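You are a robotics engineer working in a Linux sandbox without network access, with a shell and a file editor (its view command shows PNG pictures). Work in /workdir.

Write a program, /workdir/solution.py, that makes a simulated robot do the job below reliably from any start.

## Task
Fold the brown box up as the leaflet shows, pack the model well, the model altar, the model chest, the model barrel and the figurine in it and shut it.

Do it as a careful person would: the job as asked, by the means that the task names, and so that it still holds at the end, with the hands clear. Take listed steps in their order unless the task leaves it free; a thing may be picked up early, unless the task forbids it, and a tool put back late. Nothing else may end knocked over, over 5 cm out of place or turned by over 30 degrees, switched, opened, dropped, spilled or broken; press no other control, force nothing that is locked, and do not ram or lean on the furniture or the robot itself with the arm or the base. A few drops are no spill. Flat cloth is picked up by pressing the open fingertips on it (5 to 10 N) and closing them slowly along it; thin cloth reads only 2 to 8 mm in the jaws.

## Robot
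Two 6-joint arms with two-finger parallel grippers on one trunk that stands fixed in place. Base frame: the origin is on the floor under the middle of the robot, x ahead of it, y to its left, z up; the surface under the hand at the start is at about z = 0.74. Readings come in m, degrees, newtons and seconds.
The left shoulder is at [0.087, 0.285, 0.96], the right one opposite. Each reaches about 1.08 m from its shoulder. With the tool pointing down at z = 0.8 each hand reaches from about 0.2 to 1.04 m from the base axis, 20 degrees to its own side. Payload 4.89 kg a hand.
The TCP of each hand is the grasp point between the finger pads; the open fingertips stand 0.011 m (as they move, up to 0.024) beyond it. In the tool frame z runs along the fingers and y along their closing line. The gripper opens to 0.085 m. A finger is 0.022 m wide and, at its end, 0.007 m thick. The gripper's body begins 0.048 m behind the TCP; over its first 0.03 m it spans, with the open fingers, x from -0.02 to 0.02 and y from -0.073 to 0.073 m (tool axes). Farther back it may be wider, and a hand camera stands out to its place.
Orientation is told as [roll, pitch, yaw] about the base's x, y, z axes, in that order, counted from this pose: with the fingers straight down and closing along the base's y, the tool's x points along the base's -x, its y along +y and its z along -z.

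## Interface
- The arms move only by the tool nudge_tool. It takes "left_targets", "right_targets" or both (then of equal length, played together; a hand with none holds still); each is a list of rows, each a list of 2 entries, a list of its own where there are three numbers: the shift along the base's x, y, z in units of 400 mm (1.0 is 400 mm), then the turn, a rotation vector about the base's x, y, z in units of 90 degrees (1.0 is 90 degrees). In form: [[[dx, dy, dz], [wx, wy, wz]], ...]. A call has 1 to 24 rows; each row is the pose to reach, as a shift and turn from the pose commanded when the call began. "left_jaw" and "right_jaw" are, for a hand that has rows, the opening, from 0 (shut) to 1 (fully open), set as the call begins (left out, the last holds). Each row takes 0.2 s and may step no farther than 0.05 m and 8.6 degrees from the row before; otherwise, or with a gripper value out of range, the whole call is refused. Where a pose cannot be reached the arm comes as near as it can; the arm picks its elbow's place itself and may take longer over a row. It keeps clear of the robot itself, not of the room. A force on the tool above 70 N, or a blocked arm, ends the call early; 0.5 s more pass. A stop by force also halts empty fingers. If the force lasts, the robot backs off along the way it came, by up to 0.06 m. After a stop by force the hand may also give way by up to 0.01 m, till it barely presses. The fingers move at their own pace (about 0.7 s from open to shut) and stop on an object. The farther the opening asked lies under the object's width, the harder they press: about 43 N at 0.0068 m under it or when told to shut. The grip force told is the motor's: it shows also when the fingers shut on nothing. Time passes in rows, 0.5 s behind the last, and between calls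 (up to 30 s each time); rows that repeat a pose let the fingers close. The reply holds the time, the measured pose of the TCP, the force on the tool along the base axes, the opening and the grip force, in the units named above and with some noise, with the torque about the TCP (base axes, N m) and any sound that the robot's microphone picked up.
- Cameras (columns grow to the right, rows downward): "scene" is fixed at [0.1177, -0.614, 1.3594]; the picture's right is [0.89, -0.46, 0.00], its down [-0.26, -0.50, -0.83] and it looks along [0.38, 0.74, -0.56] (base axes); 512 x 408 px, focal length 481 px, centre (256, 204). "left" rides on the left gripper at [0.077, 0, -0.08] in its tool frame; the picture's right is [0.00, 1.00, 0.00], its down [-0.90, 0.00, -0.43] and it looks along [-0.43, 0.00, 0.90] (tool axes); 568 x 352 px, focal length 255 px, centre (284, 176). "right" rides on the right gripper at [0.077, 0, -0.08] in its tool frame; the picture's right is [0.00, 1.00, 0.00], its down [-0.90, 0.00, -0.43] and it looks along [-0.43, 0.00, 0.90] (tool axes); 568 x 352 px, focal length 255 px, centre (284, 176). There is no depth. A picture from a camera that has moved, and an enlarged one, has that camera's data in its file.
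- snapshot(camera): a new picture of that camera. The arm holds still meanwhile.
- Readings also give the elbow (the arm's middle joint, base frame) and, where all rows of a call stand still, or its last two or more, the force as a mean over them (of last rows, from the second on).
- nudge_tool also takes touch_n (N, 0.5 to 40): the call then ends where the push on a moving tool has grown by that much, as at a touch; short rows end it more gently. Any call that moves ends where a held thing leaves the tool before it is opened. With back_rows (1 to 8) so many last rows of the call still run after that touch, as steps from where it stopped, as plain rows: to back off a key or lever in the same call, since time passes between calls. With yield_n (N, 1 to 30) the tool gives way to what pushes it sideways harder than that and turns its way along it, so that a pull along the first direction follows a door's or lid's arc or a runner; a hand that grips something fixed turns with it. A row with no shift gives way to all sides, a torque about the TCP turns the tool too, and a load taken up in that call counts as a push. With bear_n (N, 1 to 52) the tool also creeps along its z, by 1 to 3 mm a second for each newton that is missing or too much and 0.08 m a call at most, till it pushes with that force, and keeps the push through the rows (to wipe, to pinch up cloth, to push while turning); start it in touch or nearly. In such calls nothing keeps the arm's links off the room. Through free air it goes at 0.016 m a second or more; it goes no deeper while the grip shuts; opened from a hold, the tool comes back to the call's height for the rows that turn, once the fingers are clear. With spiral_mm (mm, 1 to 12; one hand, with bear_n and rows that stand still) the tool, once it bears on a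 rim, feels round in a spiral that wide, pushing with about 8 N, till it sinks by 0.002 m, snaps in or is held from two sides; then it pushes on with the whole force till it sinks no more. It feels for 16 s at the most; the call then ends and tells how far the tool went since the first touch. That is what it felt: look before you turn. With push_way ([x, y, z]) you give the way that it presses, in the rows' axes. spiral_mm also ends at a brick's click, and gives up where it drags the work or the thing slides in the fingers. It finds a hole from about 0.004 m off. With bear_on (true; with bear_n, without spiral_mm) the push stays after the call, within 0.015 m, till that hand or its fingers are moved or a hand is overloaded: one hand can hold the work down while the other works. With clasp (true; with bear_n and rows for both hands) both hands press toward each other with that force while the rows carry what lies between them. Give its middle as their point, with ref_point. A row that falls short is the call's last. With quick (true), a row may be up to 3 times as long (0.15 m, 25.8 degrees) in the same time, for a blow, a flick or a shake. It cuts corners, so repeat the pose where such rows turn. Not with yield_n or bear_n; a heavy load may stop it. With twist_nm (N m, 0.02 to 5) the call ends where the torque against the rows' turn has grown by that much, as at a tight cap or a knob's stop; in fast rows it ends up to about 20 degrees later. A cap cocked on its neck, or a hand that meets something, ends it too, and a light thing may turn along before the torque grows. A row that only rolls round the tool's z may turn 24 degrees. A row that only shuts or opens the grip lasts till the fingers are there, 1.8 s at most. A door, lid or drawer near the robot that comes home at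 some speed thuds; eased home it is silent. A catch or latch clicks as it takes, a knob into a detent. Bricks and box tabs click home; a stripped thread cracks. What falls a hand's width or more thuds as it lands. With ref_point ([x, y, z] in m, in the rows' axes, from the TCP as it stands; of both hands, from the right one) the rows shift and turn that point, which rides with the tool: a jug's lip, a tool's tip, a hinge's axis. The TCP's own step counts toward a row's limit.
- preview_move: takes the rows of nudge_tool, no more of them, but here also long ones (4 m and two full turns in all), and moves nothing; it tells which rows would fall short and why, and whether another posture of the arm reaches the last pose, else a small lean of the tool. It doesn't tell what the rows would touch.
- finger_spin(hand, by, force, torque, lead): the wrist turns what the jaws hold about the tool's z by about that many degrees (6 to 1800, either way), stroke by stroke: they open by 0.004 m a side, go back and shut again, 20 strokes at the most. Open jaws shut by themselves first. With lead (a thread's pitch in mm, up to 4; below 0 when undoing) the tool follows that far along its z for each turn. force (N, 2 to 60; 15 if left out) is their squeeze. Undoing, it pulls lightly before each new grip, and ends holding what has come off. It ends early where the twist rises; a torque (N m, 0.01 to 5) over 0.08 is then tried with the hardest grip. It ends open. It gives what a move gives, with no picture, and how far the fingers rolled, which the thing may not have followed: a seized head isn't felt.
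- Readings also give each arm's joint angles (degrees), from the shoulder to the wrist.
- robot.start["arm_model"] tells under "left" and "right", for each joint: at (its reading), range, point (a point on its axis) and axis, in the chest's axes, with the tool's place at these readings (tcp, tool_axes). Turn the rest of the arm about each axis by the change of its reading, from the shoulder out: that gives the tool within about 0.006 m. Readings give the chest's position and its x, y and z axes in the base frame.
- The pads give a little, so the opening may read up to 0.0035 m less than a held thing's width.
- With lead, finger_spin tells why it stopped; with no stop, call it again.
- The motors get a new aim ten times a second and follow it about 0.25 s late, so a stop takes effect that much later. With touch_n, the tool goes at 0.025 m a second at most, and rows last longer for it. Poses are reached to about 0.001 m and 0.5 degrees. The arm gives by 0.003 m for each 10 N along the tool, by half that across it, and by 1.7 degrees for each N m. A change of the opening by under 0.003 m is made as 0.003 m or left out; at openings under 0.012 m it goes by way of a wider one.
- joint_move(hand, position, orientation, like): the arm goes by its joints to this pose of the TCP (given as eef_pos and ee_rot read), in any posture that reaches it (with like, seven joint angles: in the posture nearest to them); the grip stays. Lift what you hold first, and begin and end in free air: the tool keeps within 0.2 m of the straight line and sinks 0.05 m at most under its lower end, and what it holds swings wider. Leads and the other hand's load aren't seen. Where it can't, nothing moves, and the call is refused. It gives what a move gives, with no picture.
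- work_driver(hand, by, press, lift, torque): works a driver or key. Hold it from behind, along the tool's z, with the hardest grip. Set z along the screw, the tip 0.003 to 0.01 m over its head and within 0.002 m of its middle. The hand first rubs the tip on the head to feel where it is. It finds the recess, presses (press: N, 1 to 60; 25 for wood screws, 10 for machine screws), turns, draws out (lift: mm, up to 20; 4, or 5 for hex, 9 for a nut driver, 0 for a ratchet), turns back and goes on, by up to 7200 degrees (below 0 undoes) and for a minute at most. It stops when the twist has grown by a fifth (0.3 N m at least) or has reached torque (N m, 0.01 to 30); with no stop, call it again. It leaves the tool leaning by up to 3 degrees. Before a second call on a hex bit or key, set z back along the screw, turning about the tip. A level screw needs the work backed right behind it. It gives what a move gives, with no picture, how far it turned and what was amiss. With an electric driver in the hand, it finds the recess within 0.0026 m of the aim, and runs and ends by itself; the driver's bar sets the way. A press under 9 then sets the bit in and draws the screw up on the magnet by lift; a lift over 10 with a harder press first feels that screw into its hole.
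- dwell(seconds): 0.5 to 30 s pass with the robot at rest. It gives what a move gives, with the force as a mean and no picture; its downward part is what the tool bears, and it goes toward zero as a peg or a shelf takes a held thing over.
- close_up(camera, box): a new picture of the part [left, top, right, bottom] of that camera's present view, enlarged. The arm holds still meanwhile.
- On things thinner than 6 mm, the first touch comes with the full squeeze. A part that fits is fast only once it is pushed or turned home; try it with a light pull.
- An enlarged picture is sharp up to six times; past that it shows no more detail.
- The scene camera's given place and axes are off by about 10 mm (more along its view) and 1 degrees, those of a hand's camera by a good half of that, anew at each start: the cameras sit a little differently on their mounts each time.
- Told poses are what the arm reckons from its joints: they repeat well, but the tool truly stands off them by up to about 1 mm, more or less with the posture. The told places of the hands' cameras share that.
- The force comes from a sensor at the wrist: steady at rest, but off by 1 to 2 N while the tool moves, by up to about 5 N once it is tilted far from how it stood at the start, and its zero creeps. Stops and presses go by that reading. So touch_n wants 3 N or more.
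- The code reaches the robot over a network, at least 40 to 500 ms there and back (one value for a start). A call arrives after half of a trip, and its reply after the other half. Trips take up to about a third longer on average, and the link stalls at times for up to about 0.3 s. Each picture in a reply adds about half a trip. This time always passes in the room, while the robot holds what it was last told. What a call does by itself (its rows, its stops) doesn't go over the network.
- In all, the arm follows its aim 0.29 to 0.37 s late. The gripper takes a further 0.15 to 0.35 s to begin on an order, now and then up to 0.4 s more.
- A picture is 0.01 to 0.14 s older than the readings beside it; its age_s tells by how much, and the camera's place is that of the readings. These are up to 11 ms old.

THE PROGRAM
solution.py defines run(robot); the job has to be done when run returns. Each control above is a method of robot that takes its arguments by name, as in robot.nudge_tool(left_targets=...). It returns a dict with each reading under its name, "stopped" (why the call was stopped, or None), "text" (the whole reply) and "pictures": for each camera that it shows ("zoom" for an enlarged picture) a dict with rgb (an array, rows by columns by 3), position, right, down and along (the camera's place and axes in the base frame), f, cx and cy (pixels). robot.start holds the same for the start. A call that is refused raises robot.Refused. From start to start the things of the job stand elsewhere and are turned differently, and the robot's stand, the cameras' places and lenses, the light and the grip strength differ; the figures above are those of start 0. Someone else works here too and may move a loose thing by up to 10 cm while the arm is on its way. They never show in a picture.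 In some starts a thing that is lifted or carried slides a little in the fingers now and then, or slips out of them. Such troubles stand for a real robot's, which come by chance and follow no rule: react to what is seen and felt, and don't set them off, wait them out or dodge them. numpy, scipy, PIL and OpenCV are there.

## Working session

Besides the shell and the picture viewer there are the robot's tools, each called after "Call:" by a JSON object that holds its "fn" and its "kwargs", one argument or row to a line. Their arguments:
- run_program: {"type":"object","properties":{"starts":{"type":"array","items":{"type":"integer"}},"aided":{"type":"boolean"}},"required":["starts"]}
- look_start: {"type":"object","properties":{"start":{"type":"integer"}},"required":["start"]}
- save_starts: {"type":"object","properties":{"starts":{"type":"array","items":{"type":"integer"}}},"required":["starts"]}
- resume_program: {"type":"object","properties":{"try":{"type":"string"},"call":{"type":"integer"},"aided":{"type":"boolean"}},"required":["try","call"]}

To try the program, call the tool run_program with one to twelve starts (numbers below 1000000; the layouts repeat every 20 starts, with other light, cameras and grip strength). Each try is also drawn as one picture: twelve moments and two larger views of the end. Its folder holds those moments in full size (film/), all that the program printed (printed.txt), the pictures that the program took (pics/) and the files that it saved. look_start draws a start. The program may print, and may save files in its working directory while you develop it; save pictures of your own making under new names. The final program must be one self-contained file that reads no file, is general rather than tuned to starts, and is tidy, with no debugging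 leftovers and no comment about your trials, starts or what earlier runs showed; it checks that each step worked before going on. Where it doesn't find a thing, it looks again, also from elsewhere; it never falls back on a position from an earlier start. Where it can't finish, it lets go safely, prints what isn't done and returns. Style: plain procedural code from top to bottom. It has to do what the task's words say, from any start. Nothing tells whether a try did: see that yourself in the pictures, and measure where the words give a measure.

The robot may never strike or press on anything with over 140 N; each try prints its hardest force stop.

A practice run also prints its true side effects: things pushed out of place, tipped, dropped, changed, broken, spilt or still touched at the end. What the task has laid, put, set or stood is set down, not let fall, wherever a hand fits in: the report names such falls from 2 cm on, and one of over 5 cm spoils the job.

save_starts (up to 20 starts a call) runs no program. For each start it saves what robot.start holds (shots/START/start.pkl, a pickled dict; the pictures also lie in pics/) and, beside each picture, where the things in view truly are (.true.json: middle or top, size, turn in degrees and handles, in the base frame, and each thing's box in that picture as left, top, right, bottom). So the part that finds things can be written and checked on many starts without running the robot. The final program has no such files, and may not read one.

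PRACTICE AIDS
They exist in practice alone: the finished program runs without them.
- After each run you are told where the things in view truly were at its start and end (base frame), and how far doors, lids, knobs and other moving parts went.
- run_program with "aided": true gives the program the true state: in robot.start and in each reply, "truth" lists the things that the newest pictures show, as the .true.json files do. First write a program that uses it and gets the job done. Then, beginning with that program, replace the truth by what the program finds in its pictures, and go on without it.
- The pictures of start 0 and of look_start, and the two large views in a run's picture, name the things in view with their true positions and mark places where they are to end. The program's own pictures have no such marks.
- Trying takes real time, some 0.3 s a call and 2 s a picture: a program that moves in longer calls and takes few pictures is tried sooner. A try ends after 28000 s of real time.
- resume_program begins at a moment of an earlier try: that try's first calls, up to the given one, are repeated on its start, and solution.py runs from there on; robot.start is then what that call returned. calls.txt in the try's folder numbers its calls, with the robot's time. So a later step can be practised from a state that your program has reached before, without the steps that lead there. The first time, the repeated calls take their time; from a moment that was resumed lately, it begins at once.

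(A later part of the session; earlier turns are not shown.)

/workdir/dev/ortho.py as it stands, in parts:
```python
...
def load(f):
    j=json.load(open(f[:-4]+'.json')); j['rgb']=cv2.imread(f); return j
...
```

Call:
{"fn": "resume_program", "kwargs": {
  "try": "024_start4",
  "call": 123,
  "aided": true
}}

```text
start 4: the program ran to its end; ended at 530 s after 83 calls; force stops 0; side effects: post box lid is still touched; post box flap is still touched; picture: runs/028_start4/film.png
truly, at the start (base frame, m): brown box middle [0.536, -0.048, 0.741], turned -96.0 degrees; model well middle [0.466, -0.22, 0.749], turned 74.0 degrees; brown box inside top [0.538, -0.048, 0.742], turned -96.0 degrees; model altar middle [0.702, 0.112, 0.75], turned -170.0 degrees; model chest middle [0.698, -0.25, 0.751], turned -126.0 degrees; model barrel middle [0.76, 0.11, 0.752], turned 173.0 degrees; figurine middle [0.67, 0.176, 0.753], turned -166.0 degrees; brown box left side middle [0.547, 0.052, 0.741], turned to -0.0 degrees (shut 90.0, open 0.0); brown box left back ear middle [0.631, 0.043, 0.741], turned to 0.0 degrees (shut 90.0, open 0.0); brown box left front ear middle [0.46, 0.061, 0.741], turned to -0.0 degrees (shut 90.0, open 0.0); crypt wall tile middle [0.565, -0.385, 0.771], turned -87.0 degrees; crypt corner tile middle [0.65, -0.385, 0.777], turned -86.0 degrees; brown box right back ear middle [0.61, -0.157, 0.741], turned to 0.0 degrees (shut 90.0, open 0.0); brown box left lid wing middle [0.713, 0.024, 0.741], turned to 0.0 degrees (shut 90.0, open 0.0); brown box right side middle [0.526, -0.148, 0.741], turned to -0.0 degrees (shut 90.0, open 0.0); brown box right lid wing middle [0.695, -0.155, 0.741], turned to 0.0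 degrees (shut 90.0, open 0.0)
truly, at the end (base frame, m): brown box middle [0.508, -0.058, 0.741], turned -94.0 degrees; model well middle [0.466, -0.22, 0.749], turned 74.0 degrees; model altar middle [0.702, 0.112, 0.75], turned -170.0 degrees; model chest middle [0.698, -0.25, 0.751], turned -126.0 degrees; model barrel middle [0.76, 0.11, 0.752], turned 173.0 degrees; figurine middle [0.67, 0.176, 0.753], turned -166.0 degrees; brown box lid flap middle [0.473, -0.055, 0.845], turned to 82.7 degrees (shut 90.0, open 0.0); brown box lid middle [0.531, -0.059, 0.824], turned to 59.5 degrees (shut 90.0, open 0.0); brown box right lid wing middle [0.512, -0.131, 0.812], turned to 89.2 degrees (shut 90.0, open 0.0); brown box wall top middle [0.451, -0.053, 0.79], turned to 79.7 degrees (shut 90.0, open 0.0); brown box left lid wing middle [0.523, 0.014, 0.812], turned to 87.3 degrees (shut 90.0, open 0.0); brown box inner wall middle [0.454, -0.054, 0.767], turned to 99.3 degrees (shut 90.0, open 0.0); brown box front wall middle [0.448, -0.053, 0.766], turned to 89.5 degrees (shut 90.0, open 0.0); brown box right front ear middle [0.447, -0.101, 0.766], turned to 89.9 degrees (shut 90.0, open 0.0); brown box right side middle [0.503, -0.134, 0.766], turned to 88.7 degrees (shut 90.0, open 0.0); brown box right back ear middle [0.563, -0.112, 0.766], turned to 89.0 degrees (shut 90.0, open 0.0)
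truly, parts that move: brown box left side turns from 90 (shut) to 0 (open) degrees: -0 at the start, -0 to 88.8 on the way, 88.7 at the end; brown box left back ear turns from 90 (shut) to 0 (open) degrees: 0 at the start, 0 to 88.9 on the way, 87.8 at the end; brown box left front ear turns from 90 (shut) to 0 (open) degrees: -0 at the start, -0 to 89.6 on the way, 89.6 at the end; brown box right back ear turns from 90 (shut) to 0 (open) degrees: 0 at the start, 0 to 89 on the way, 89 at the end; brown box left lid wing turns from 90 (shut) to 0 (open) degrees: 0 at the start, 0 to 151.3 on the way, 87.3 at the end; brown box right side turns from 90 (shut) to 0 (open) degrees: -0 at the start, -0 to 89.6 on the way, 88.7 at the end; brown box right lid wing turns from 90 (shut) to 0 (open) degrees: 0 at the start, 0 to 150.4 on the way, 89.2 at the end; brown box right front ear turns from 90 (shut) to 0 (open) degrees: 89.6 at the start, 89.6 to 90.8 on the way, 89.9 at the end
  2.9] F[-0.1  0.2  0.1] llw:28
up t=366.6  l tip[-82.4 179.9  25.2] F[-3.4  0.7  0. ] llw:95
over t=377.8  l tip[-57.8 180.   16.7] F[-1.3  0.4  1.8] llw:151
set t=380.9  l tip[-105.7  180.1  109.5] F[ 0.1  0.2 -0.3] llw:90
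   sync right [ -0.4  -0.7 -11.9] 0.2
   sync right [0.6 0.7 1.7] 0.1
pre t=398.4  r tip[ 20.4 269.7  -0.2] F[-0.9 10.7  6.1] 
lift t=401.4  r tip[ 20.7 250.1  33.8] F[-0.1  6.9  5.2] lf:57
rel t=403.3  r tip[ 20.2 273.2   2.2] F[-0.5  0.3 -0.4] lf:26
up t=406.3  r tip[ 20.6 227.5  24.6] F[ 0.5  2.  -0.4] lf:105
over t=417.6  r tip[ 20.7 199.6   6.5] F[-0.4  0.2  1.3] lf:171
set t=420.7  r tip[ 20.4 251.7 108.5] F[-0.4 -0.1 -1. ] lf:102
   sync left [ -0.2  -0.1 -11.4] 0.4
grip 2.3 t=435.4  r tip[ 21.  222.   19.5] F[ 0.2  3.8 -0.6] fw:90 iw:100 lf:94 rfe:90 wt:79
lift t=438.3  r tip[ 21.  150.8 137.4] F[0.  0.9 0. ] lfe:90 l:20 lf:77
lift t=441.3  r tip[ 21.8  44.7 169.5] F[ 1.2  6.6 -0.8] bw:81 l:13 lf:60
held t=450.0  r tip[ 22.1  44.2 169.5] F[ 2.6  5.6 -0.6] bw:82 l:13
lower t=452.3  r tip[ 21.6 141.2 145.6] F[1.3 0.9 2.8] l:11 lf:77
free t=455.9  r tip[ 20.6 105.4 178.8] F[-0.7 -0.6 -0.7] bw:40 lf:83
free t=458.3  r tip[ 20.8 149.4 198.4] F[-0.2  0.  -0.8] bw:40
   sync left [  0.2   0.  -11. ] 0.2
ridge t=464.6  l tip[ -9.8 -63.6  49.9] F[-1.9  0.   1.5] 
up t=469.6  r tip[ 20.9  75.8 138.8] F[-0.2  1.2 -0.5] llw:85 l:12
lid t=473.2  r tip[ 20.5  25.  121.7] F[-0.4  1.4  0.2] l:30
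lid t=475.3  r tip[ 21.1   7.  107.3] F[-0.7  1.5  0.5] l:44
lid t=477.7  r tip[20.1 -4.2 93.4] F[-0.1  1.2  0.3] llw:87 l:57
STOP t=479.8  r tip[20.3 -8.2 86.6] F[-0.2  2.2  1.1] l:63
t: [-0.06, 0.0, -0.01]
right_opening: 0.0
right_gripper_force: 18.0
right_joint angles: [24.9, 20.6, 0.0, 112.0, 132.6, 90.2, -64.9]
right_elbow: [0.1929, -0.3511, 1.3579]
right joints allow a turn about the tool's z of: [240.0, -110.0]
chest position: [0.0001, 0.0, 0.9599]
chest axes: [[1.0, 0.0, 0.0], [0.0, 1.0, 0.0], [0.0, 0.0, 1.0]]
stopped in row 5 (right hand): the force on the tool changed by as much as was asked; the commanded pose now lies on the row's line, as far along as the tool got
held t=511.3  r tip[20.3 -8.  86.4] F[-0.3  1.4  1.6] l:63
rel t=512.5  r tip[19.8 -6.1 72. ] F[ 4.2 25.  34.3] bw:86 l:82 lf:52
rel t=513.9  r tip[20.  -8.5 75.8] F[ 2.8 20.4 29.5] l:74 lf:65
rel t=515.3  r tip[ 20.1 -13.2  82.2] F[ 0.  12.8 16. ] l:65 lf:82
rel t=517.0  r tip[ 20.  -18.7 119. ] F[ 0.2 -0.2  0. ] l:60
end t=529.5  r tip[ 20.1 -18.7 119.3] F[-0.2  0.3 -0.1] l:60
```

```bash
cd /workdir; ls; ls dev; cat dev/lib0.py
```

```text
dev
pics
runs
shots
solution.py
start0
e1.py
e10.py
e11.py
e12.py
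e2.py
e3.py
e4.py
e5.py
e6.py
e7.py
e8.py
e9.py
fold2.py
geo.py
lay.py
lib0.py
mont.py
ortho.py
slide.py
steps.py
import numpy as np, cv2, time
from scipy.spatial.transform import Rotation as Rot
np.set_printoptions(precision=1,suppress=True,linewidth=200)
R0=np.diag([-1.,1.,-1.])
S={}
HANDS=('left','right')
TIP=0.024
def rv(v): return Rot.from_rotvec(np.radians(np.asarray(v,float))).as_matrix()
def unit(v): v=np.asarray(v,float); return v/np.linalg.norm(v)
def measured(h):
    r=S['r']; return np.array(r[h+'_eef_pos']), Rot.from_euler('xyz',r[h+'_ee_rot'],degrees=True).as_matrix()@R0
def init(robot):
    S['robot']=robot; S['r']=robot.start if 'right_eef_pos' in robot.start else robot.dwell(seconds=0.5); S['cmd']={h:measured(h) for h in HANDS}; S['t0']=time.time()
def force(h): return np.array(S['r'][h+'_force'])
def between(a,b,t):
    return a[0]+(b[0]-a[0])*t, Rot.from_rotvec(Rot.from_matrix(b[1]@a[1].T).as_rotvec()*t).as_matrix()@a[1]
def span(a,b): return np.linalg.norm(b[0]-a[0]), np.degrees(Rot.from_matrix(b[1]@a[1].T).magnitude())
def move(paths,step=0.04,turn=8.0,jaw=None,**opt):
    paths={h:([p] if isinstance(p,tuple) else list(p)) for h,p in paths.items()}
    n=max(len(p) for p in paths.values())
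    rows={h:[] for h in paths}; last={h:S['cmd'][h] for h in paths}
    for i in range(n):
        nxt={h:p[min(i,len(p)-1)] for h,p in paths.items()}
        k=max(1,*[int(np.ceil(max(span(last[h],nxt[h])[0]/step,span(last[h],nxt[h])[1]/turn)-1e-6)) for h in paths])
        for h in paths: rows[h]+=[between(last[h],nxt[h],(j+1)/k) for j in range(k)]
        last=nxt
    n=len(next(iter(rows.values())))
    for i in range(0,n,24):
        a=dict(opt)
        for h in paths:
            p0,Q0=S['cmd'][h]
            a[h+'_targets']=[[((p-p0)/0.4).tolist(),(Rot.from_matrix(Q@Q0.T).as_rotvec()/(np.pi/2)).tolist()] for p,Q in rows[h][i:i+24]]
            if jaw and h in jaw: a[h+'_jaw']=float(jaw[h])
        r=S['r']=S['robot'].nudge_tool(**a)
        for h in paths: S['cmd'][h]=rows[h][i:i+24][-1]
        extra=[l for l in r['text'].split('\n') if not any(l.startswith(k) for k in ('time','left_','right_','chest','left joints','right joints'))]
        extra=[e[:110] for e in extra if ("as much as was asked" not in e and "stops so far" not in e) or 'click' in e]
        if 'click' in r['text'] or 'sound' in r['text']: print('   SOUND',[l[-120:] for l in r['text'].split('\n') if 'click' in l or 'sound' in l])
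        if extra: print("   >>",extra)
        if r['stopped'] or 'bear_n' in opt:
            for h in paths: S['cmd'][h]=measured(h)
            if r['stopped']: return r['stopped']
    return None
def truth(r=None): return {t['name'].replace('brown box ',''):t for t in (r or S['r'])['truth']}
def angles(r=None): return {n:t['now'] for n,t in truth(r).items() if 'now' in t}
def set_box(c,yaw): S['c']=np.array([c[0],c[1],0.74]); S['B']=rv([0,0,yaw])
def W(p): return S['c']+S['B']@(np.asarray(p,float)/1000)
def inbox(p): return S['B'].T@(np.asarray(p)-S['c'])*1000
def frame(z,x):
    z=unit(z); x=np.asarray(x,float); x=unit(x-z*(x@z)); return np.column_stack([x,np.cross(z,x),z])
def pose(tip,z,x,off=(0,0,24)):
    Q=S['B']@frame(z,x); return W(tip)-Q@(np.asarray(off,float)/1000),Q
def tip(h,off=(0,0,24)):
    p,Q=measured(h); return inbox(p+Q@(np.asarray(off,float)/1000))
def shifted(h,d): p,Q=S['cmd'][h]; return p+S['B']@(np.asarray(d,float)/1000),Q
def rep(tag,h=None):
    s=tag+' t=%.1f '%S['r']['time']
    for k in ([h] if h else HANDS): s+=f" {k[0]} tip{tip(k)} F{S['B'].T@force(k)}"
    if 'truth' in S['r']: s+=' '+' '.join(f"{''.join(w[0] for w in n.split())}:{a:.0f}" for n,a in sorted(angles().items()) if abs(a)>0.5 and (n not in S.get('seen',{}) or abs(a-S['seen'][n])>1.5 or n in S.get('always',())))
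    if 'truth' in S['r']: S.setdefault('seen',{}).update({n:a for n,a in angles().items() if abs(a-S.get('seen',{}).get(n,0))>1.5})
    print(s)
def project(pic,P):
    d=np.asarray(P,float)-pic['position']; z=d@np.array(pic['along'])
    return np.stack([pic['f']*(d@np.array(pic['right']))/z+pic['cx'],pic['f']*(d@np.array(pic['down']))/z+pic['cy']],-1)
def zoom(p=(0,0,20),r=0.16):
    pic=S['robot'].start['pictures']['scene'] if 'scene' not in S else S['scene']
    u,v=project(pic,W(p)); w=pic['f']*r/np.linalg.norm(W(p)-pic['position'])
    x=S['robot'].close_up(camera='scene',box=[int(max(0,u-w)),int(max(0,v-.8*w)),int(min(512,u+w)),int(min(408,v+.8*w))])
    if 'truth' in x: S['r']['truth']=x['truth']
    return x

def sync(h):
    p,Q=measured(h); d=span(S['cmd'][h],(p,Q))
    if d[0]>0.0012 or d[1]>0.6: print('   sync',h,(p-S['cmd'][h][0])*1000,'%.1f'%d[1])
    S['cmd'][h]=(p,Q)
def snap(h):
    x=S['robot'].snapshot(camera=h)
    if 'truth' in x: S['r']['truth']=x['truth']
    return x['pictures'][h]
```

```bash
cd /workdir; cat dev/steps.py dev/slide.py dev/fold2.py
```

```text
DOWN=np.array([0,0,-1.]); UP=-DOWN
def hand_at(s): return 'left' if (S['B']@[s,0,0])[1]>0 else 'right'
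def box_from_truth():
    T=truth(); b=T['brown box']; yaw=b['yaw']
    set_box(b['centre'],yaw)
    ref={'back wall':(0,60.6),'front wall':(0,-60.6),'left side':(-76.2,0),'right side':(76.2,0)}
    A=[(0,0)];Bq=[b['centre'][:2]]
    for n,p in ref.items():
        if n in T: A.append(p);Bq.append(T[n]['pivot'][:2])
    A=np.array(A)/1000;Bq=np.array(Bq)
    if len(A)>3:
        a=A-A.mean(0);q=Bq-Bq.mean(0); y=np.degrees(np.arctan2((a[:,0]*q[:,1]-a[:,1]*q[:,0]).sum(),(a*q).sum())); yaw=(yaw+y)/2
    R=rv([0,0,yaw])[:2,:2]; set_box((Bq-A@R.T).mean(0),yaw); print('box',S['c']*1000,yaw)
def lean(s,deg): a=np.radians(deg); return np.array([-s*np.sin(a),0,-np.cos(a)])
def rise(h,z=110):
    t=inbox(S['cmd'][h][0]); 
    if t[2]<z+24: move({h:[shifted(h,(0,0,z+24-t[2]))]*2})
    sync(h)
def hold(s,x,y,tilt=20,back=0,xdir=None):
    h=hand_at(s); zz=unit(lean(s,tilt)+np.array([0,-np.tan(np.radians(back)),0])); xdir=xdir or (s,0,0)
    P=lambda z: pose((x,y,z),zz,xdir); F=frame(zz,xdir)
    z0=1.6+11*abs(F[2,0])+7*abs(F[2,1])
    move({h:[P(110),P(z0+5)]},jaw={h:0})
    move({h:P(z0-8)},step=0.003,touch_n=4)
    move({h:[S['cmd'][h]]*6},bear_n=25,bear_on=True,push_way=[0,0,-1])
def fold_flap(h,H,n,L,top,dwell=8):
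    H=np.array([H[0],H[1],0.]); n=np.array([n[0],n[1],0.])
    P=lambda d,z: pose(H+n*d+UP*z,DOWN,n,off=(-11,0,24))
    sn=lambda a: np.sin(np.radians(a)); cs=lambda a: np.cos(np.radians(a))
    move({h:[P(L+6,110),P(L+6,8)]},jaw={h:0})
    for k in range(3):
        c=3+k
        move({h:[P(L+6,4),P(L+5,-1.5),P(L+5,-1.5),P(L+1,-1.5)]+[P((L-c)*cs(a),-1.5+(L-c)*sn(a)) for a in (0,0,2,4,7,10,15,20,25,30,35)]},step=0.005)
        f=(S['B'].T@force(h))@n; rep('lifted %.1f'%f,h)
        if f>3: break
        move({h:[P(L+6,35),P(L+6,8)]})
    r=L-9
    path=[P(L+4,L*sn(30)),P(L+4,1.5)]+[P((L-1)*cs(a)+0.8*sn(a),np.clip(L*sn(a)-7,1.5,r)) for a in range(10,91,8)]
    path+=[P(r*cs(a)+0.8*sn(a),0.8+r*sn(a)-0.8*cs(a)) for a in np.linspace(98,top,7)]
    move({h:path},step=0.012); 
    S['r']=S['robot'].dwell(seconds=dwell); rep('over',h)
    move({h:[P(r*cs(a)+0.8*sn(a),0.8+r*sn(a)-0.8*cs(a)) for a in np.linspace(top,90,4)]+[P(L*cs(60)+3,r+3),P(L*cs(60)+3,110)]}); rep('set',h)
def sides():
    for s in (-1,1):
        hold(-s,-s*25,0)
        fold_flap(hand_at(s),(s*76.2,0),(s,0),48.8,140)
        if s==-1: unhold(-s)
def unhold(s):
    h=hand_at(s); move({h:[shifted(h,(0,0,25))]*2}); sync(h); move({h:[pose((s*60,0,110),lean(s,20),(s,0,0)),pose((s*130,0,120),DOWN,(s,0,0))]})

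def fold_ear(s,e,top=148,dwell=8):
    h=hand_at(s); sg=np.radians(84)
    a=np.array([s*np.cos(sg),0,np.sin(sg)]); m=np.array([-s*np.sin(sg),0,np.cos(sg)]); H=np.array([s*76.2,e*57.8,0.8])
    def P(phi,up=0):
        d=np.array([0,e,0])*np.cos(np.radians(phi))+m*np.sin(np.radians(phi))
        return pose(H+a*(28+up)+d*(43 if e<0 else 40),-a,-d)
    move({h:[pose((s*110,0,110),DOWN,(s,0,0)),P(0,70)]},jaw={h:0.35})
    move({h:P(0)},step=0.025)
    move({h:[P(0)]*4},jaw={h:0}); rep('grip op %.1f'%(S['r'][h+'_opening']*1000),h)
    for rng in ((8,48),(56,96),(104,top)):
        move({h:[P(x) for x in np.linspace(rng[0],rng[1],7)]}); rep('ear',h)
    S['r']=S['robot'].dwell(seconds=dwell)
    move({h:[P(x) for x in np.linspace(top,88,9)]}); rep('back',h)
    move({h:[P(88)]*3},jaw={h:0.2}); move({h:P(88,70)}); rep('set',h)
def ears():
    for s in (1,-1):
        if s==-1: unhold(s); hold(-s,-s*25,0)
        for e in (-1,1): fold_ear(s,e)
        move({hand_at(s):pose((s*130,0,120),DOWN,(s,0,0))}); snap(hand_at(s))
def tipz(w): return np.sqrt(57.5**2-(w/2-5.7)**2)-33.2
def front(s=1):
    h=hand_at(s); hold(-s,-s*30,18)
    sn=lambda a: np.sin(np.radians(a)); cs=lambda a: np.cos(np.radians(a))
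    P=lambda y,z: pose((s*0,y-7.5,z),DOWN,(s,0,0))
    move({h:[P(-168,110),P(-168,8)]},jaw={h:0}); snap(h)
    move({h:[P(-168,4),P(-167,-1.5),P(-167,-1.5),P(-163,-1.5)]},step=0.005); rep('pre',h)
    L=49
    for aa in ((0,0,2,4,7,10,15,20,25,30,35),(40,45,50),(55,60,65)):
        move({h:[P(-112-(L-2.5)*cs(a),-1.5+(L-2.5)*sn(a)) for a in aa]},step=0.005); rep('lift',h)
    for y,z in ((-128,34),(-124,26),(-118,20),(-110,22),(-100,27),(-90,32),(-80,36),(-70,38),(-62,38)):
        move({h:P(y,z)},step=0.006); rep('push',h)
        if y in (-118,-90,-62): snap(h)
    S['r']=S['robot'].dwell(seconds=5); 
    move({h:P(-130,38)},step=0.01); rep('released',h); snap(h)
sn=lambda a: np.sin(np.radians(a)); cs=lambda a: np.cos(np.radians(a))
def slide(s,c,yaw):
    h=hand_at(s); P=lambda z: pose((s*79,0,z),DOWN,(0,1 if (S['B']@[0,1,0])[0]<0 else -1,0))
    move({h:[P(110),P(24)]},jaw={h:0.35}); sync(h)
    move({h:[P(24)]*4},jaw={h:0}); rep('grip %.1f'%(S['r'][h+'_opening']*1000),h)
    c0=S['c'].copy(); y0=np.degrees(np.arctan2(S['B'][1,0],S['B'][0,0])); path=[]
    for t in np.linspace(0,1,9):
        set_box(c0[:2]+(np.array(c)-c0[:2])*t,y0+(yaw-y0)*t); path.append(P(25))
    move({h:path},step=0.012); rep('slid',h)
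    move({h:[P(25)]*3},jaw={h:0.3}); move({h:[P(110),pose((s*130,0,120),DOWN,(s,0,0))]}); snap(h); box_from_truth()
def fold2(h,H,n,L,top,xdir,dwell=8):
    H=np.array([H[0],H[1],0.]); n=np.array([n[0],n[1],0.]); off=11 if abs(n@np.array(xdir))>0.5 else 7
    P=lambda d,z: pose(H+n*(d+off)+UP*z,DOWN,xdir)
    move({h:[P(L+5,110),P(L+5,5)]},jaw={h:0}); sync(h)
    R=L-3.5
    move({h:[P(L+5,-2.5),P(L+5,-2.5),P(R,-3.5),P(R,-3.5)]},step=0.004); rep('pre',h)
    for aa in (((3,7,12,18,24,30,36,42,48,54,60),) ):
        move({h:[P(R*cs(a),-1.5+R*sn(a)) for a in aa]}); rep('lift',h)
    move({h:[P(L*cs(60)+12,R*sn(60)),P(L+5,L*sn(30)),P(L+5,2.5)]},step=0.015); rep('rel',h)
    d=L*sn(26)-2.5; r=L-11
    path=[P(L*cs(26)-1,2.5)]*2+[P(L*cs(a)-1,min(L*sn(a)-d,r)) for a in range(34,91,8)]
    move({h:path},step=0.008); rep('up',h)
    A=lambda a: P(r*cs(a)+1.2*sn(a),1.2+r*sn(a)-1.2*cs(a))
    move({h:[A(a) for a in np.linspace(98,top,8)]},step=0.008)
    S['r']=S['robot'].dwell(seconds=dwell); rep('over',h)
    move({h:[A(a) for a in np.linspace(top,90,4)]+[P(L*cs(60)+3,r+3),P(L*cs(60)+3,110)]}); rep('set',h)
```

```bash
cd /workdir; cat dev/e9.py; echo -----------; cat dev/e12.py; ls runs
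```

```text
sn=lambda a: np.sin(np.radians(a)); cs=lambda a: np.cos(np.radians(a))
def chain(fw,wt,iw,r):
    a=fw+wt+iw
    y=-60.6-48.9*cs(fw)-5.3*cs(fw+wt)-r*cs(a)-0.8*sn(a)
    z=0.8+48.9*sn(fw)+5.3*sn(fw+wt)+r*sn(a)-0.8*cs(a)
    return y,z
def front1(s=1):
    h=hand_at(s); hold(-s,-s*22,15,10,20,(0,1,0))
    P=lambda y,z: pose((s*10,y-7,z),DOWN,(s,0,0))
    move({h:[P(-166,110),P(-166,5)]},jaw={h:0}); sync(h)
    move({h:[P(-166,-1.5),P(-166,-1.5),P(-157,-1.5),P(-157,-1.5)]},step=0.004); rep('pre',h)
    L=45
    move({h:[P(-112-L*cs(a),-1.5+L*sn(a)) for a in (3,7,12,18,24,30,36,42,48,54,60,63)]}); rep('lift',h)
    move({h:[P(-145,42),P(-168,30),P(-168,2.5)]},step=0.015); rep('rel',h)
    d=17
    move({h:[P(chain(f,a,b,46.2)[0]+1,chain(f,a,b,46.2)[1]-d) for f,a,b in ((0,2,21),(0,2,21),(0,4,28),(2,7,33),(10,9,35),(20,10,35),(30,10,35),(40,10,35),(50,10,35))]},step=0.008); rep('up',h)
    move({h:[P(*chain(f,10,38,29)) for f in (60,70,80,86)]},step=0.008); rep('over',h)
    move({h:[P(-75,78),P(-135,70)]},step=0.02); rep('rel',h); snap(h)
def front2(s=1):
    h=hand_at(s); P=lambda y,z: pose((s*30,y-7,z),DOWN,(s,0,0))
    move({h:[P(-120,54)]+[P(*chain(f,8,30,13)) for f in (45,55,65,75,85,90)]},step=0.008); rep('up',h)
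    for seq in (((20,32),(35,35)),((50,40),)):
        move({h:[P(*chain(90,a,b,13)) for a,b in seq]},step=0.004); rep('over',h)
    for y,z in ((-31,48),(-31,43),(-31,37),(-31,31)):
        move({h:P(y,z)},step=0.004); rep('down',h)
    snap(h); S['r']=S['robot'].dwell(seconds=6); rep('held',h)
    move({h:[P(-31,55),P(-50,75),P(-110,90)]},step=0.02); rep('rel',h); snap(h)
def front3(s=1):
    h=hand_at(s)
    O=lambda y,z,t,w: pose((s*30,y+w/2*cs(t),z+w/2*sn(t)),(0,sn(t),-cs(t)),(s,0,0),off=(0,0,tipz(w)))
    w=32
    move({h:[O(-125,62,35,w)]*3},jaw={h:w/85})
    for y,z,t in ((-111,52,35),(-86,44,35),(-71,38,35),(-62,32,35),(-62,27,20),(-62,22,8)):
        move({h:O(y,z,t,w)},step=0.006,turn=4); rep('in %.1f'%(S['r'][h+'_opening']*1000),h)
    snap(h)
    for w in (20,12,7):
        move({h:[O(-62,18,0,w)]*3},jaw={h:w/85 if w>7 else 0},step=0.02); rep('close %.1f'%(S['r'][h+'_opening']*1000),h)
    snap(h)
    move({h:[S['cmd'][h]]*4},jaw={h:0.3}); rep('open',h)
    move({h:O(-62,110,0,7)}); snap(h); rep('end',h)
def run(robot):
    init(robot); S['r']=dict(S['r']); 
    snap('right'); box_from_truth(); S['c'][0]=0.6015
    S['always']=('front wall','wall top','inner wall'); front2(); front3()
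-----------
def lidpt(bw,ld,r,n=0):
    a=bw+ld
    return np.array([60.6+48.4*cs(bw)+r*cs(a)-n*sn(a),0.8+48.4*sn(bw)+r*sn(a)+n*cs(a)])
def away(s,y=0):
    h=hand_at(s); move({h:[shifted(h,(0,0,25))]*2}); sync(h); move({h:[shifted(h,(s*20,0,80)),pose((s*150,y,130),DOWN,(s,0,0))]})
def back(s=1):
    h=hand_at(s); hold(-s,-s*25,-12)
    def G(a,up=0):
        t=3+min(a,30+(a-30)*0.5); y,z=lidpt(a,0,112.6); z_=np.array([0,sn(t),-cs(t)])
        return pose(np.array([s*20,y,z])-z_*(20+up),z_,(s,0,0))
    move({h:[G(0,90),G(0)]},jaw={h:0.35}); move({h:[G(0)]*4},jaw={h:0}); rep('grip %.1f'%(S['r'][h+'_opening']*1000),h)
    move({h:[G(a) for a in np.arange(5,51,5)]}); snap(hand_at(-s)); rep('lift',h)
    move({h:[G(a) for a in np.arange(55,91,5)]}); rep('lift',h)
    S['r']=S['robot'].dwell(seconds=8); snap(hand_at(-s)); rep('held',h)
    move({h:[G(a) for a in (85,78,70,62,54)]}); rep('lower',h)
    move({h:[G(54)]*3},jaw={h:0.35}); move({h:G(54,50)}); snap(h); rep('free',h)
    move({h:pose((s*20,150,200),DOWN,(s,0,0))},jaw={h:0}); snap(h); rep('free',h)
    away(-s)
def P0(s): return pose((s*20,200,200),DOWN,(s,0,0))
def shut(s=1):
    h=hand_at(s); g=hand_at(-s)
    R=lambda d: pose((-s*10,-61.4-1.5-d,50.5-1.5+d),(0,sn(45),-cs(45)),(-s,0,0))
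    move({g:[R(50),R(0)]}); rep('ridge',g); move({h:P0(s)})
    P=lambda y,z: pose((s*20,y+7,z),DOWN,(s,0,0))
    move({h:[P(193,100)]+[P(*(lidpt(a,3,112.6,-0.8)-(0,22))) for a in np.arange(45,86,8)]},step=0.03); rep('up',h)
    for seq in ((8,16,24,32),(40,48),(54,60),(66,70),(75,),(80,),(85,),(90,),(93,)):
        if move({h:[P(*lidpt(89,a,85,-1.2)) for a in seq]},step=0.004,touch_n=10): rep('STOP',h); snap(g); break
        rep('lid',h)
        if seq[0] in (40,66,75): snap(g)
    print(S['r']['text'][-500:])
    snap(g); S['r']=S['robot'].dwell(seconds=30); rep('held',h)
    for z in (55,62,75,120): move({h:P(-25,z)}); snap(g); rep('rel',h)
    move({g:R(60)}); S['r']=S['robot'].dwell(seconds=10); snap(g); rep('end',h)
def run(robot):
    init(robot); S['r']=dict(S['r']); 
    set_box((0.5003,-0.052),-90); snap('left')
    for s in (1,-1):
        hold(-s,-s*25,165); fold2(hand_at(s),(s*72.2,180),(s,0),40,152,(s,0,0))
        move({hand_at(s):pose((s*130,165,120),DOWN,(s,0,0))})
        h=hand_at(-s); move({h:[shifted(h,(0,0,25))]*2}); sync(h); move({h:[pose((-s*40,165,110),lean(-s,20),(-s,0,0)),pose((-s*130,165,120),DOWN,(-s,0,0))]})
    hold(-1,-22,140,10,-20,(0,-1,0)); fold2('right',(20,221.6),(0,1),40.5,171,(1,0,0))
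    h='left'; move({h:[shifted(h,(0,0,25))]*2}); sync(h); move({h:pose((-130,140,120),DOWN,(-1,0,0))}); snap('left')
    S['always']=('back wall','lid')
    back(); shut()
002_start15
003_start15
004_start15
005_start17
006_start17
007_start17
008_start17
009_start17
010_start17
011_start17
012_start17
013_start4
014_start4
015_start4
016_start4
017_start4
018_start4
019_start4
020_start4
021_start4
022_start4
023_start4
024_start4
025_start4
026_start4
027_start4
028_start4
```

View /workdir/start0/pics/000_scene.png

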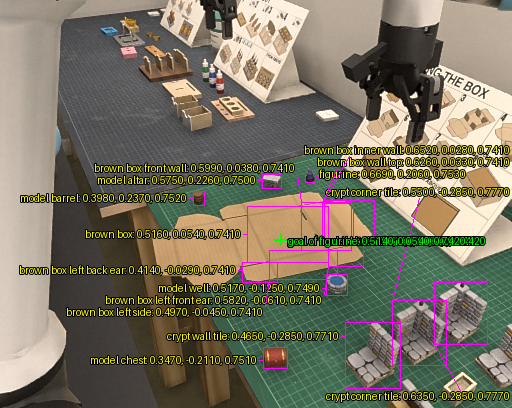

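```bash
cd /workdir; cat runs/028_start4/printed.txt | cut -c1-220; tail -60 runs/028_start4/calls.txt | cut -c1-120; ls runs/028_start4/pics | tail -30; ls pics; ls shots/4 shots/4/pics
```

```text
pre t=321.9  r tip[124.5 180.9   0.1] F[11.5 -4.2  8.3] lbe:88 ls:89 rbe:88 rs:89
lift t=324.9  r tip[103.8 181.1  34. ] F[ 7.4 -2.6  8.9] rlw:61
rel t=326.8  r tip[128.  180.6   3. ] F[-0.6 -0.4  0.1] rlw:28
up t=329.8  r tip[ 82.8 180.4  24.9] F[ 3.2 -0.  -0.8] rlw:93
over t=341.0  r tip[ 58.1 180.2  16.4] F[0.  0.6 1.8] rlw:150
set t=343.3  r tip[106.4 179.5 109.8] F[-0.2  0.  -0.8] rlw:89
   sync left [  0.3   0.1 -11.6] 0.2
pre t=358.6  l tip[-125.   180.5    0.6] F[-15.2  -3.7   9.8] 
lift t=361.6  l tip[-103.6  181.5   34.4] F[-8.7  1.9  9.4] llw:61
rel t=363.5  l tip[-128.   179.3    2.9] F[-0.1  0.2  0.1] llw:28
up t=366.6  l tip[-82.4 179.9  25.2] F[-3.4  0.7  0. ] llw:95
over t=377.8  l tip[-57.8 180.   16.7] F[-1.3  0.4  1.8] llw:151
set t=380.9  l tip[-105.7  180.1  109.5] F[ 0.1  0.2 -0.3] llw:90
   sync right [ -0.4  -0.7 -11.9] 0.2
   sync right [0.6 0.7 1.7] 0.1
pre t=398.4  r tip[ 20.4 269.7  -0.2] F[-0.9 10.7  6.1] 
lift t=401.4  r tip[ 20.7 250.1  33.8] F[-0.1  6.9  5.2] lf:57
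rel t=403.3  r tip[ 20.2 273.2   2.2] F[-0.5  0.3 -0.4] lf:26
up t=406.3  r tip[ 20.6 227.5  24.6] F[ 0.5  2.  -0.4] lf:105
over t=417.6  r tip[ 20.7 199.6   6.5] F[-0.4  0.2  1.3] lf:171
set t=420.7  r tip[ 20.4 251.7 108.5] F[-0.4 -0.1 -1. ] lf:102
   sync left [ -0.2  -0.1 -11.4] 0.4
grip 2.3 t=435.4  r tip[ 21.  222.   19.5] F[ 0.2  3.8 -0.6] fw:90 iw:100 lf:94 rfe:90 wt:79
lift t=438.3  r tip[ 21.  150.8 137.4] F[0.  0.9 0. ] lfe:90 l:20 lf:77
lift t=441.3  r tip[ 21.8  44.7 169.5] F[ 1.2  6.6 -0.8] bw:81 l:13 lf:60
held t=450.0  r tip[ 22.1  44.2 169.5] F[ 2.6  5.6 -0.6] bw:82 l:13
lower t=452.3  r tip[ 21.6 141.2 145.6] F[1.3 0.9 2.8] l:11 lf:77
free t=455.9  r tip[ 20.6 105.4 178.8] F[-0.7 -0.6 -0.7] bw:40 lf:83
free t=458.3  r tip[ 20.8 149.4 198.4] F[-0.2  0.  -0.8] bw:40
   sync left [  0.2   0.  -11. ] 0.2
ridge t=464.6  l tip[ -9.8 -63.6  49.9] F[-1.9  0.   1.5] 
up t=469.6  r tip[ 20.9  75.8 138.8] F[-0.2  1.2 -0.5] llw:85 l:12
lid t=473.2  r tip[ 20.5  25.  121.7] F[-0.4  1.4  0.2] l:30
lid t=475.3  r tip[ 21.1   7.  107.3] F[-0.7  1.5  0.5] l:44
lid t=477.7  r tip[20.1 -4.2 93.4] F[-0.1  1.2  0.3] llw:87 l:57
STOP t=479.8  r tip[20.3 -8.2 86.6] F[-0.2  2.2  1.1] l:63
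t: [-0.06, 0.0, -0.01]
right_opening: 0.0
right_gripper_force: 18.0
right_joint angles: [24.9, 20.6, 0.0, 112.0, 132.6, 90.2, -64.9]
right_elbow: [0.1929, -0.3511, 1.3579]
right joints allow a turn about the tool's z of: [240.0, -110.0]
chest position: [0.0001, 0.0, 0.9599]
chest axes: [[1.0, 0.0, 0.0], [0.0, 1.0, 0.0], [0.0, 0.0, 1.0]]
stopped in row 5 (right hand): the force on the tool changed by as much as was asked; the commanded pose now lies on the row's line, as far along as the tool got
held t=511.3  r tip[20.3 -8.  86.4] F[-0.3  1.4  1.6] l:63
rel t=512.5  r tip[19.8 -6.1 72. ] F[ 4.2 25.  34.3] bw:86 l:82 lf:52
rel t=513.9  r tip[20.  -8.5 75.8] F[ 2.8 20.4 29.5] l:74 lf:65
rel t=515.3  r tip[ 20.1 -13.2  82.2] F[ 0.  12.8 16. ] l:65 lf:82
rel t=517.0  r tip[ 20.  -18.7 119. ] F[ 0.2 -0.2  0. ] l:60
end t=529.5  r tip[ 20.1 -18.7 119.3] F[-0.2  0.3 -0.1] l:60
147 369.0 s nudge_tool
148 377.8 s dwell
149 380.9 s nudge_tool
150 381.9 s nudge_tool
151 383.2 s nudge_tool
152 385.2 s nudge_tool
153 389.9 s nudge_tool
154 391.6 s nudge_tool
155 393.7 s nudge_tool
156 395.9 s nudge_tool
157 398.4 s nudge_tool
158 401.4 s nudge_tool
159 403.3 s nudge_tool
160 406.3 s nudge_tool
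161 408.8 s nudge_tool
162 417.6 s dwell
163 420.7 s nudge_tool
164 421.9 s nudge_tool
165 425.2 s nudge_tool
166 425.4 s snapshot
167 428.0 s nudge_tool
168 429.5 s nudge_tool
169 431.5 s nudge_tool
170 433.2 s nudge_tool
171 435.4 s nudge_tool
172 438.3 s nudge_tool
173 438.7 s snapshot
174 441.3 s nudge_tool
175 450.0 s dwell
176 450.3 s snapshot
177 452.3 s nudge_tool
178 454.6 s nudge_tool
179 455.9 s nudge_tool
180 456.1 s snapshot
181 458.3 s nudge_tool
182 458.6 s snapshot
183 460.0 s nudge_tool
184 462.1 s nudge_tool
185 464.6 s nudge_tool
186 466.7 s nudge_tool
187 469.6 s nudge_tool
188 473.2 s nudge_tool
189 475.3 s nudge_tool
190 475.5 s snapshot
191 477.7 s nudge_tool
192 479.8 s nudge_tool
193 480.1 s snapshot
194 480.4 s snapshot
195 511.3 s dwell
196 512.5 s nudge_tool
197 512.7 s snapshot
198 513.9 s nudge_tool
199 514.2 s snapshot
200 515.3 s nudge_tool
201 515.6 s snapshot
202 517.0 s nudge_tool
203 517.2 s snapshot
204 518.8 s nudge_tool
205 529.5 s dwell
206 529.7 s snapshot
165_left.json
165_left.png
213_left.json
213_left.png
220_left.json
220_left.png
224_left.json
224_left.png
228_right.json
228_right.png
230_right.json
230_right.png
239_left.json
239_left.png
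242_left.json
242_left.png
243_left.json
243_left.png
247_left.json
247_left.png
249_left.json
249_left.png
251_left.json
251_left.png
253_left.json
253_left.png
256_left.json
256_left.png
shots/4:
pics
start.pkl

shots/4/pics:
000_left.json
000_left.png
000_left.true.json
000_right.json
000_right.png
000_right.true.json
000_scene.json
000_scene.png
000_scene.true.json
```

```bash
cd /workdir; python3 -c "
import json
for t in json.load(open('shots/4/pics/000_scene.true.json')):
    print(json.dumps(t)[:420])
" 2>&1 | head -40; ls runs/028_start4
```

```text
"time_s"
"things"
calls.txt
film
film.png
pics
printed.txt
solution.py
```

```bash
cd /workdir; cat dev/mont.py; python3 dev/mont.py last left 3 5 14 0.8
```

```text
import sys,glob
from PIL import Image
# mont.py rundir pattern [cols] [from] [to] [scale]
d=sorted(glob.glob('/workdir/runs/*'))[-1] if sys.argv[1]=='last' else glob.glob('/workdir/runs/'+sys.argv[1]+'*')[0]
fs=sorted(glob.glob(d+'/pics/*'+sys.argv[2]+'.png')); fs=[f for f in fs if '/000_' not in f]
c=int(sys.argv[3]) if len(sys.argv)>3 else 3
if len(sys.argv)>5: fs=fs[int(sys.argv[4]):int(sys.argv[5])]
sc=float(sys.argv[6]) if len(sys.argv)>6 else 1
from PIL import ImageDraw
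ims=[Image.open(f).convert('RGB') for f in fs]
w=int(max(i.size[0] for i in ims)*sc); h=int(max(i.size[1] for i in ims)*sc)
M=Image.new('RGB',(w*min(c,len(ims)),h*((len(ims)+c-1)//c)))
for k,(i,f) in enumerate(zip(ims,fs)):
    i=i.resize((int(i.size[0]*sc),int(i.size[1]*sc)),Image.LANCZOS); ImageDraw.Draw(i).text((3,3),f.split('/')[-1][:-4],fill=(255,255,0)); M.paste(i,((k%c)*w,(k//c)*h))
M.save('/tmp/m.png'); print(d,len(fs),M.size)
/workdir/runs/028_start4 7 (1362, 843)
```

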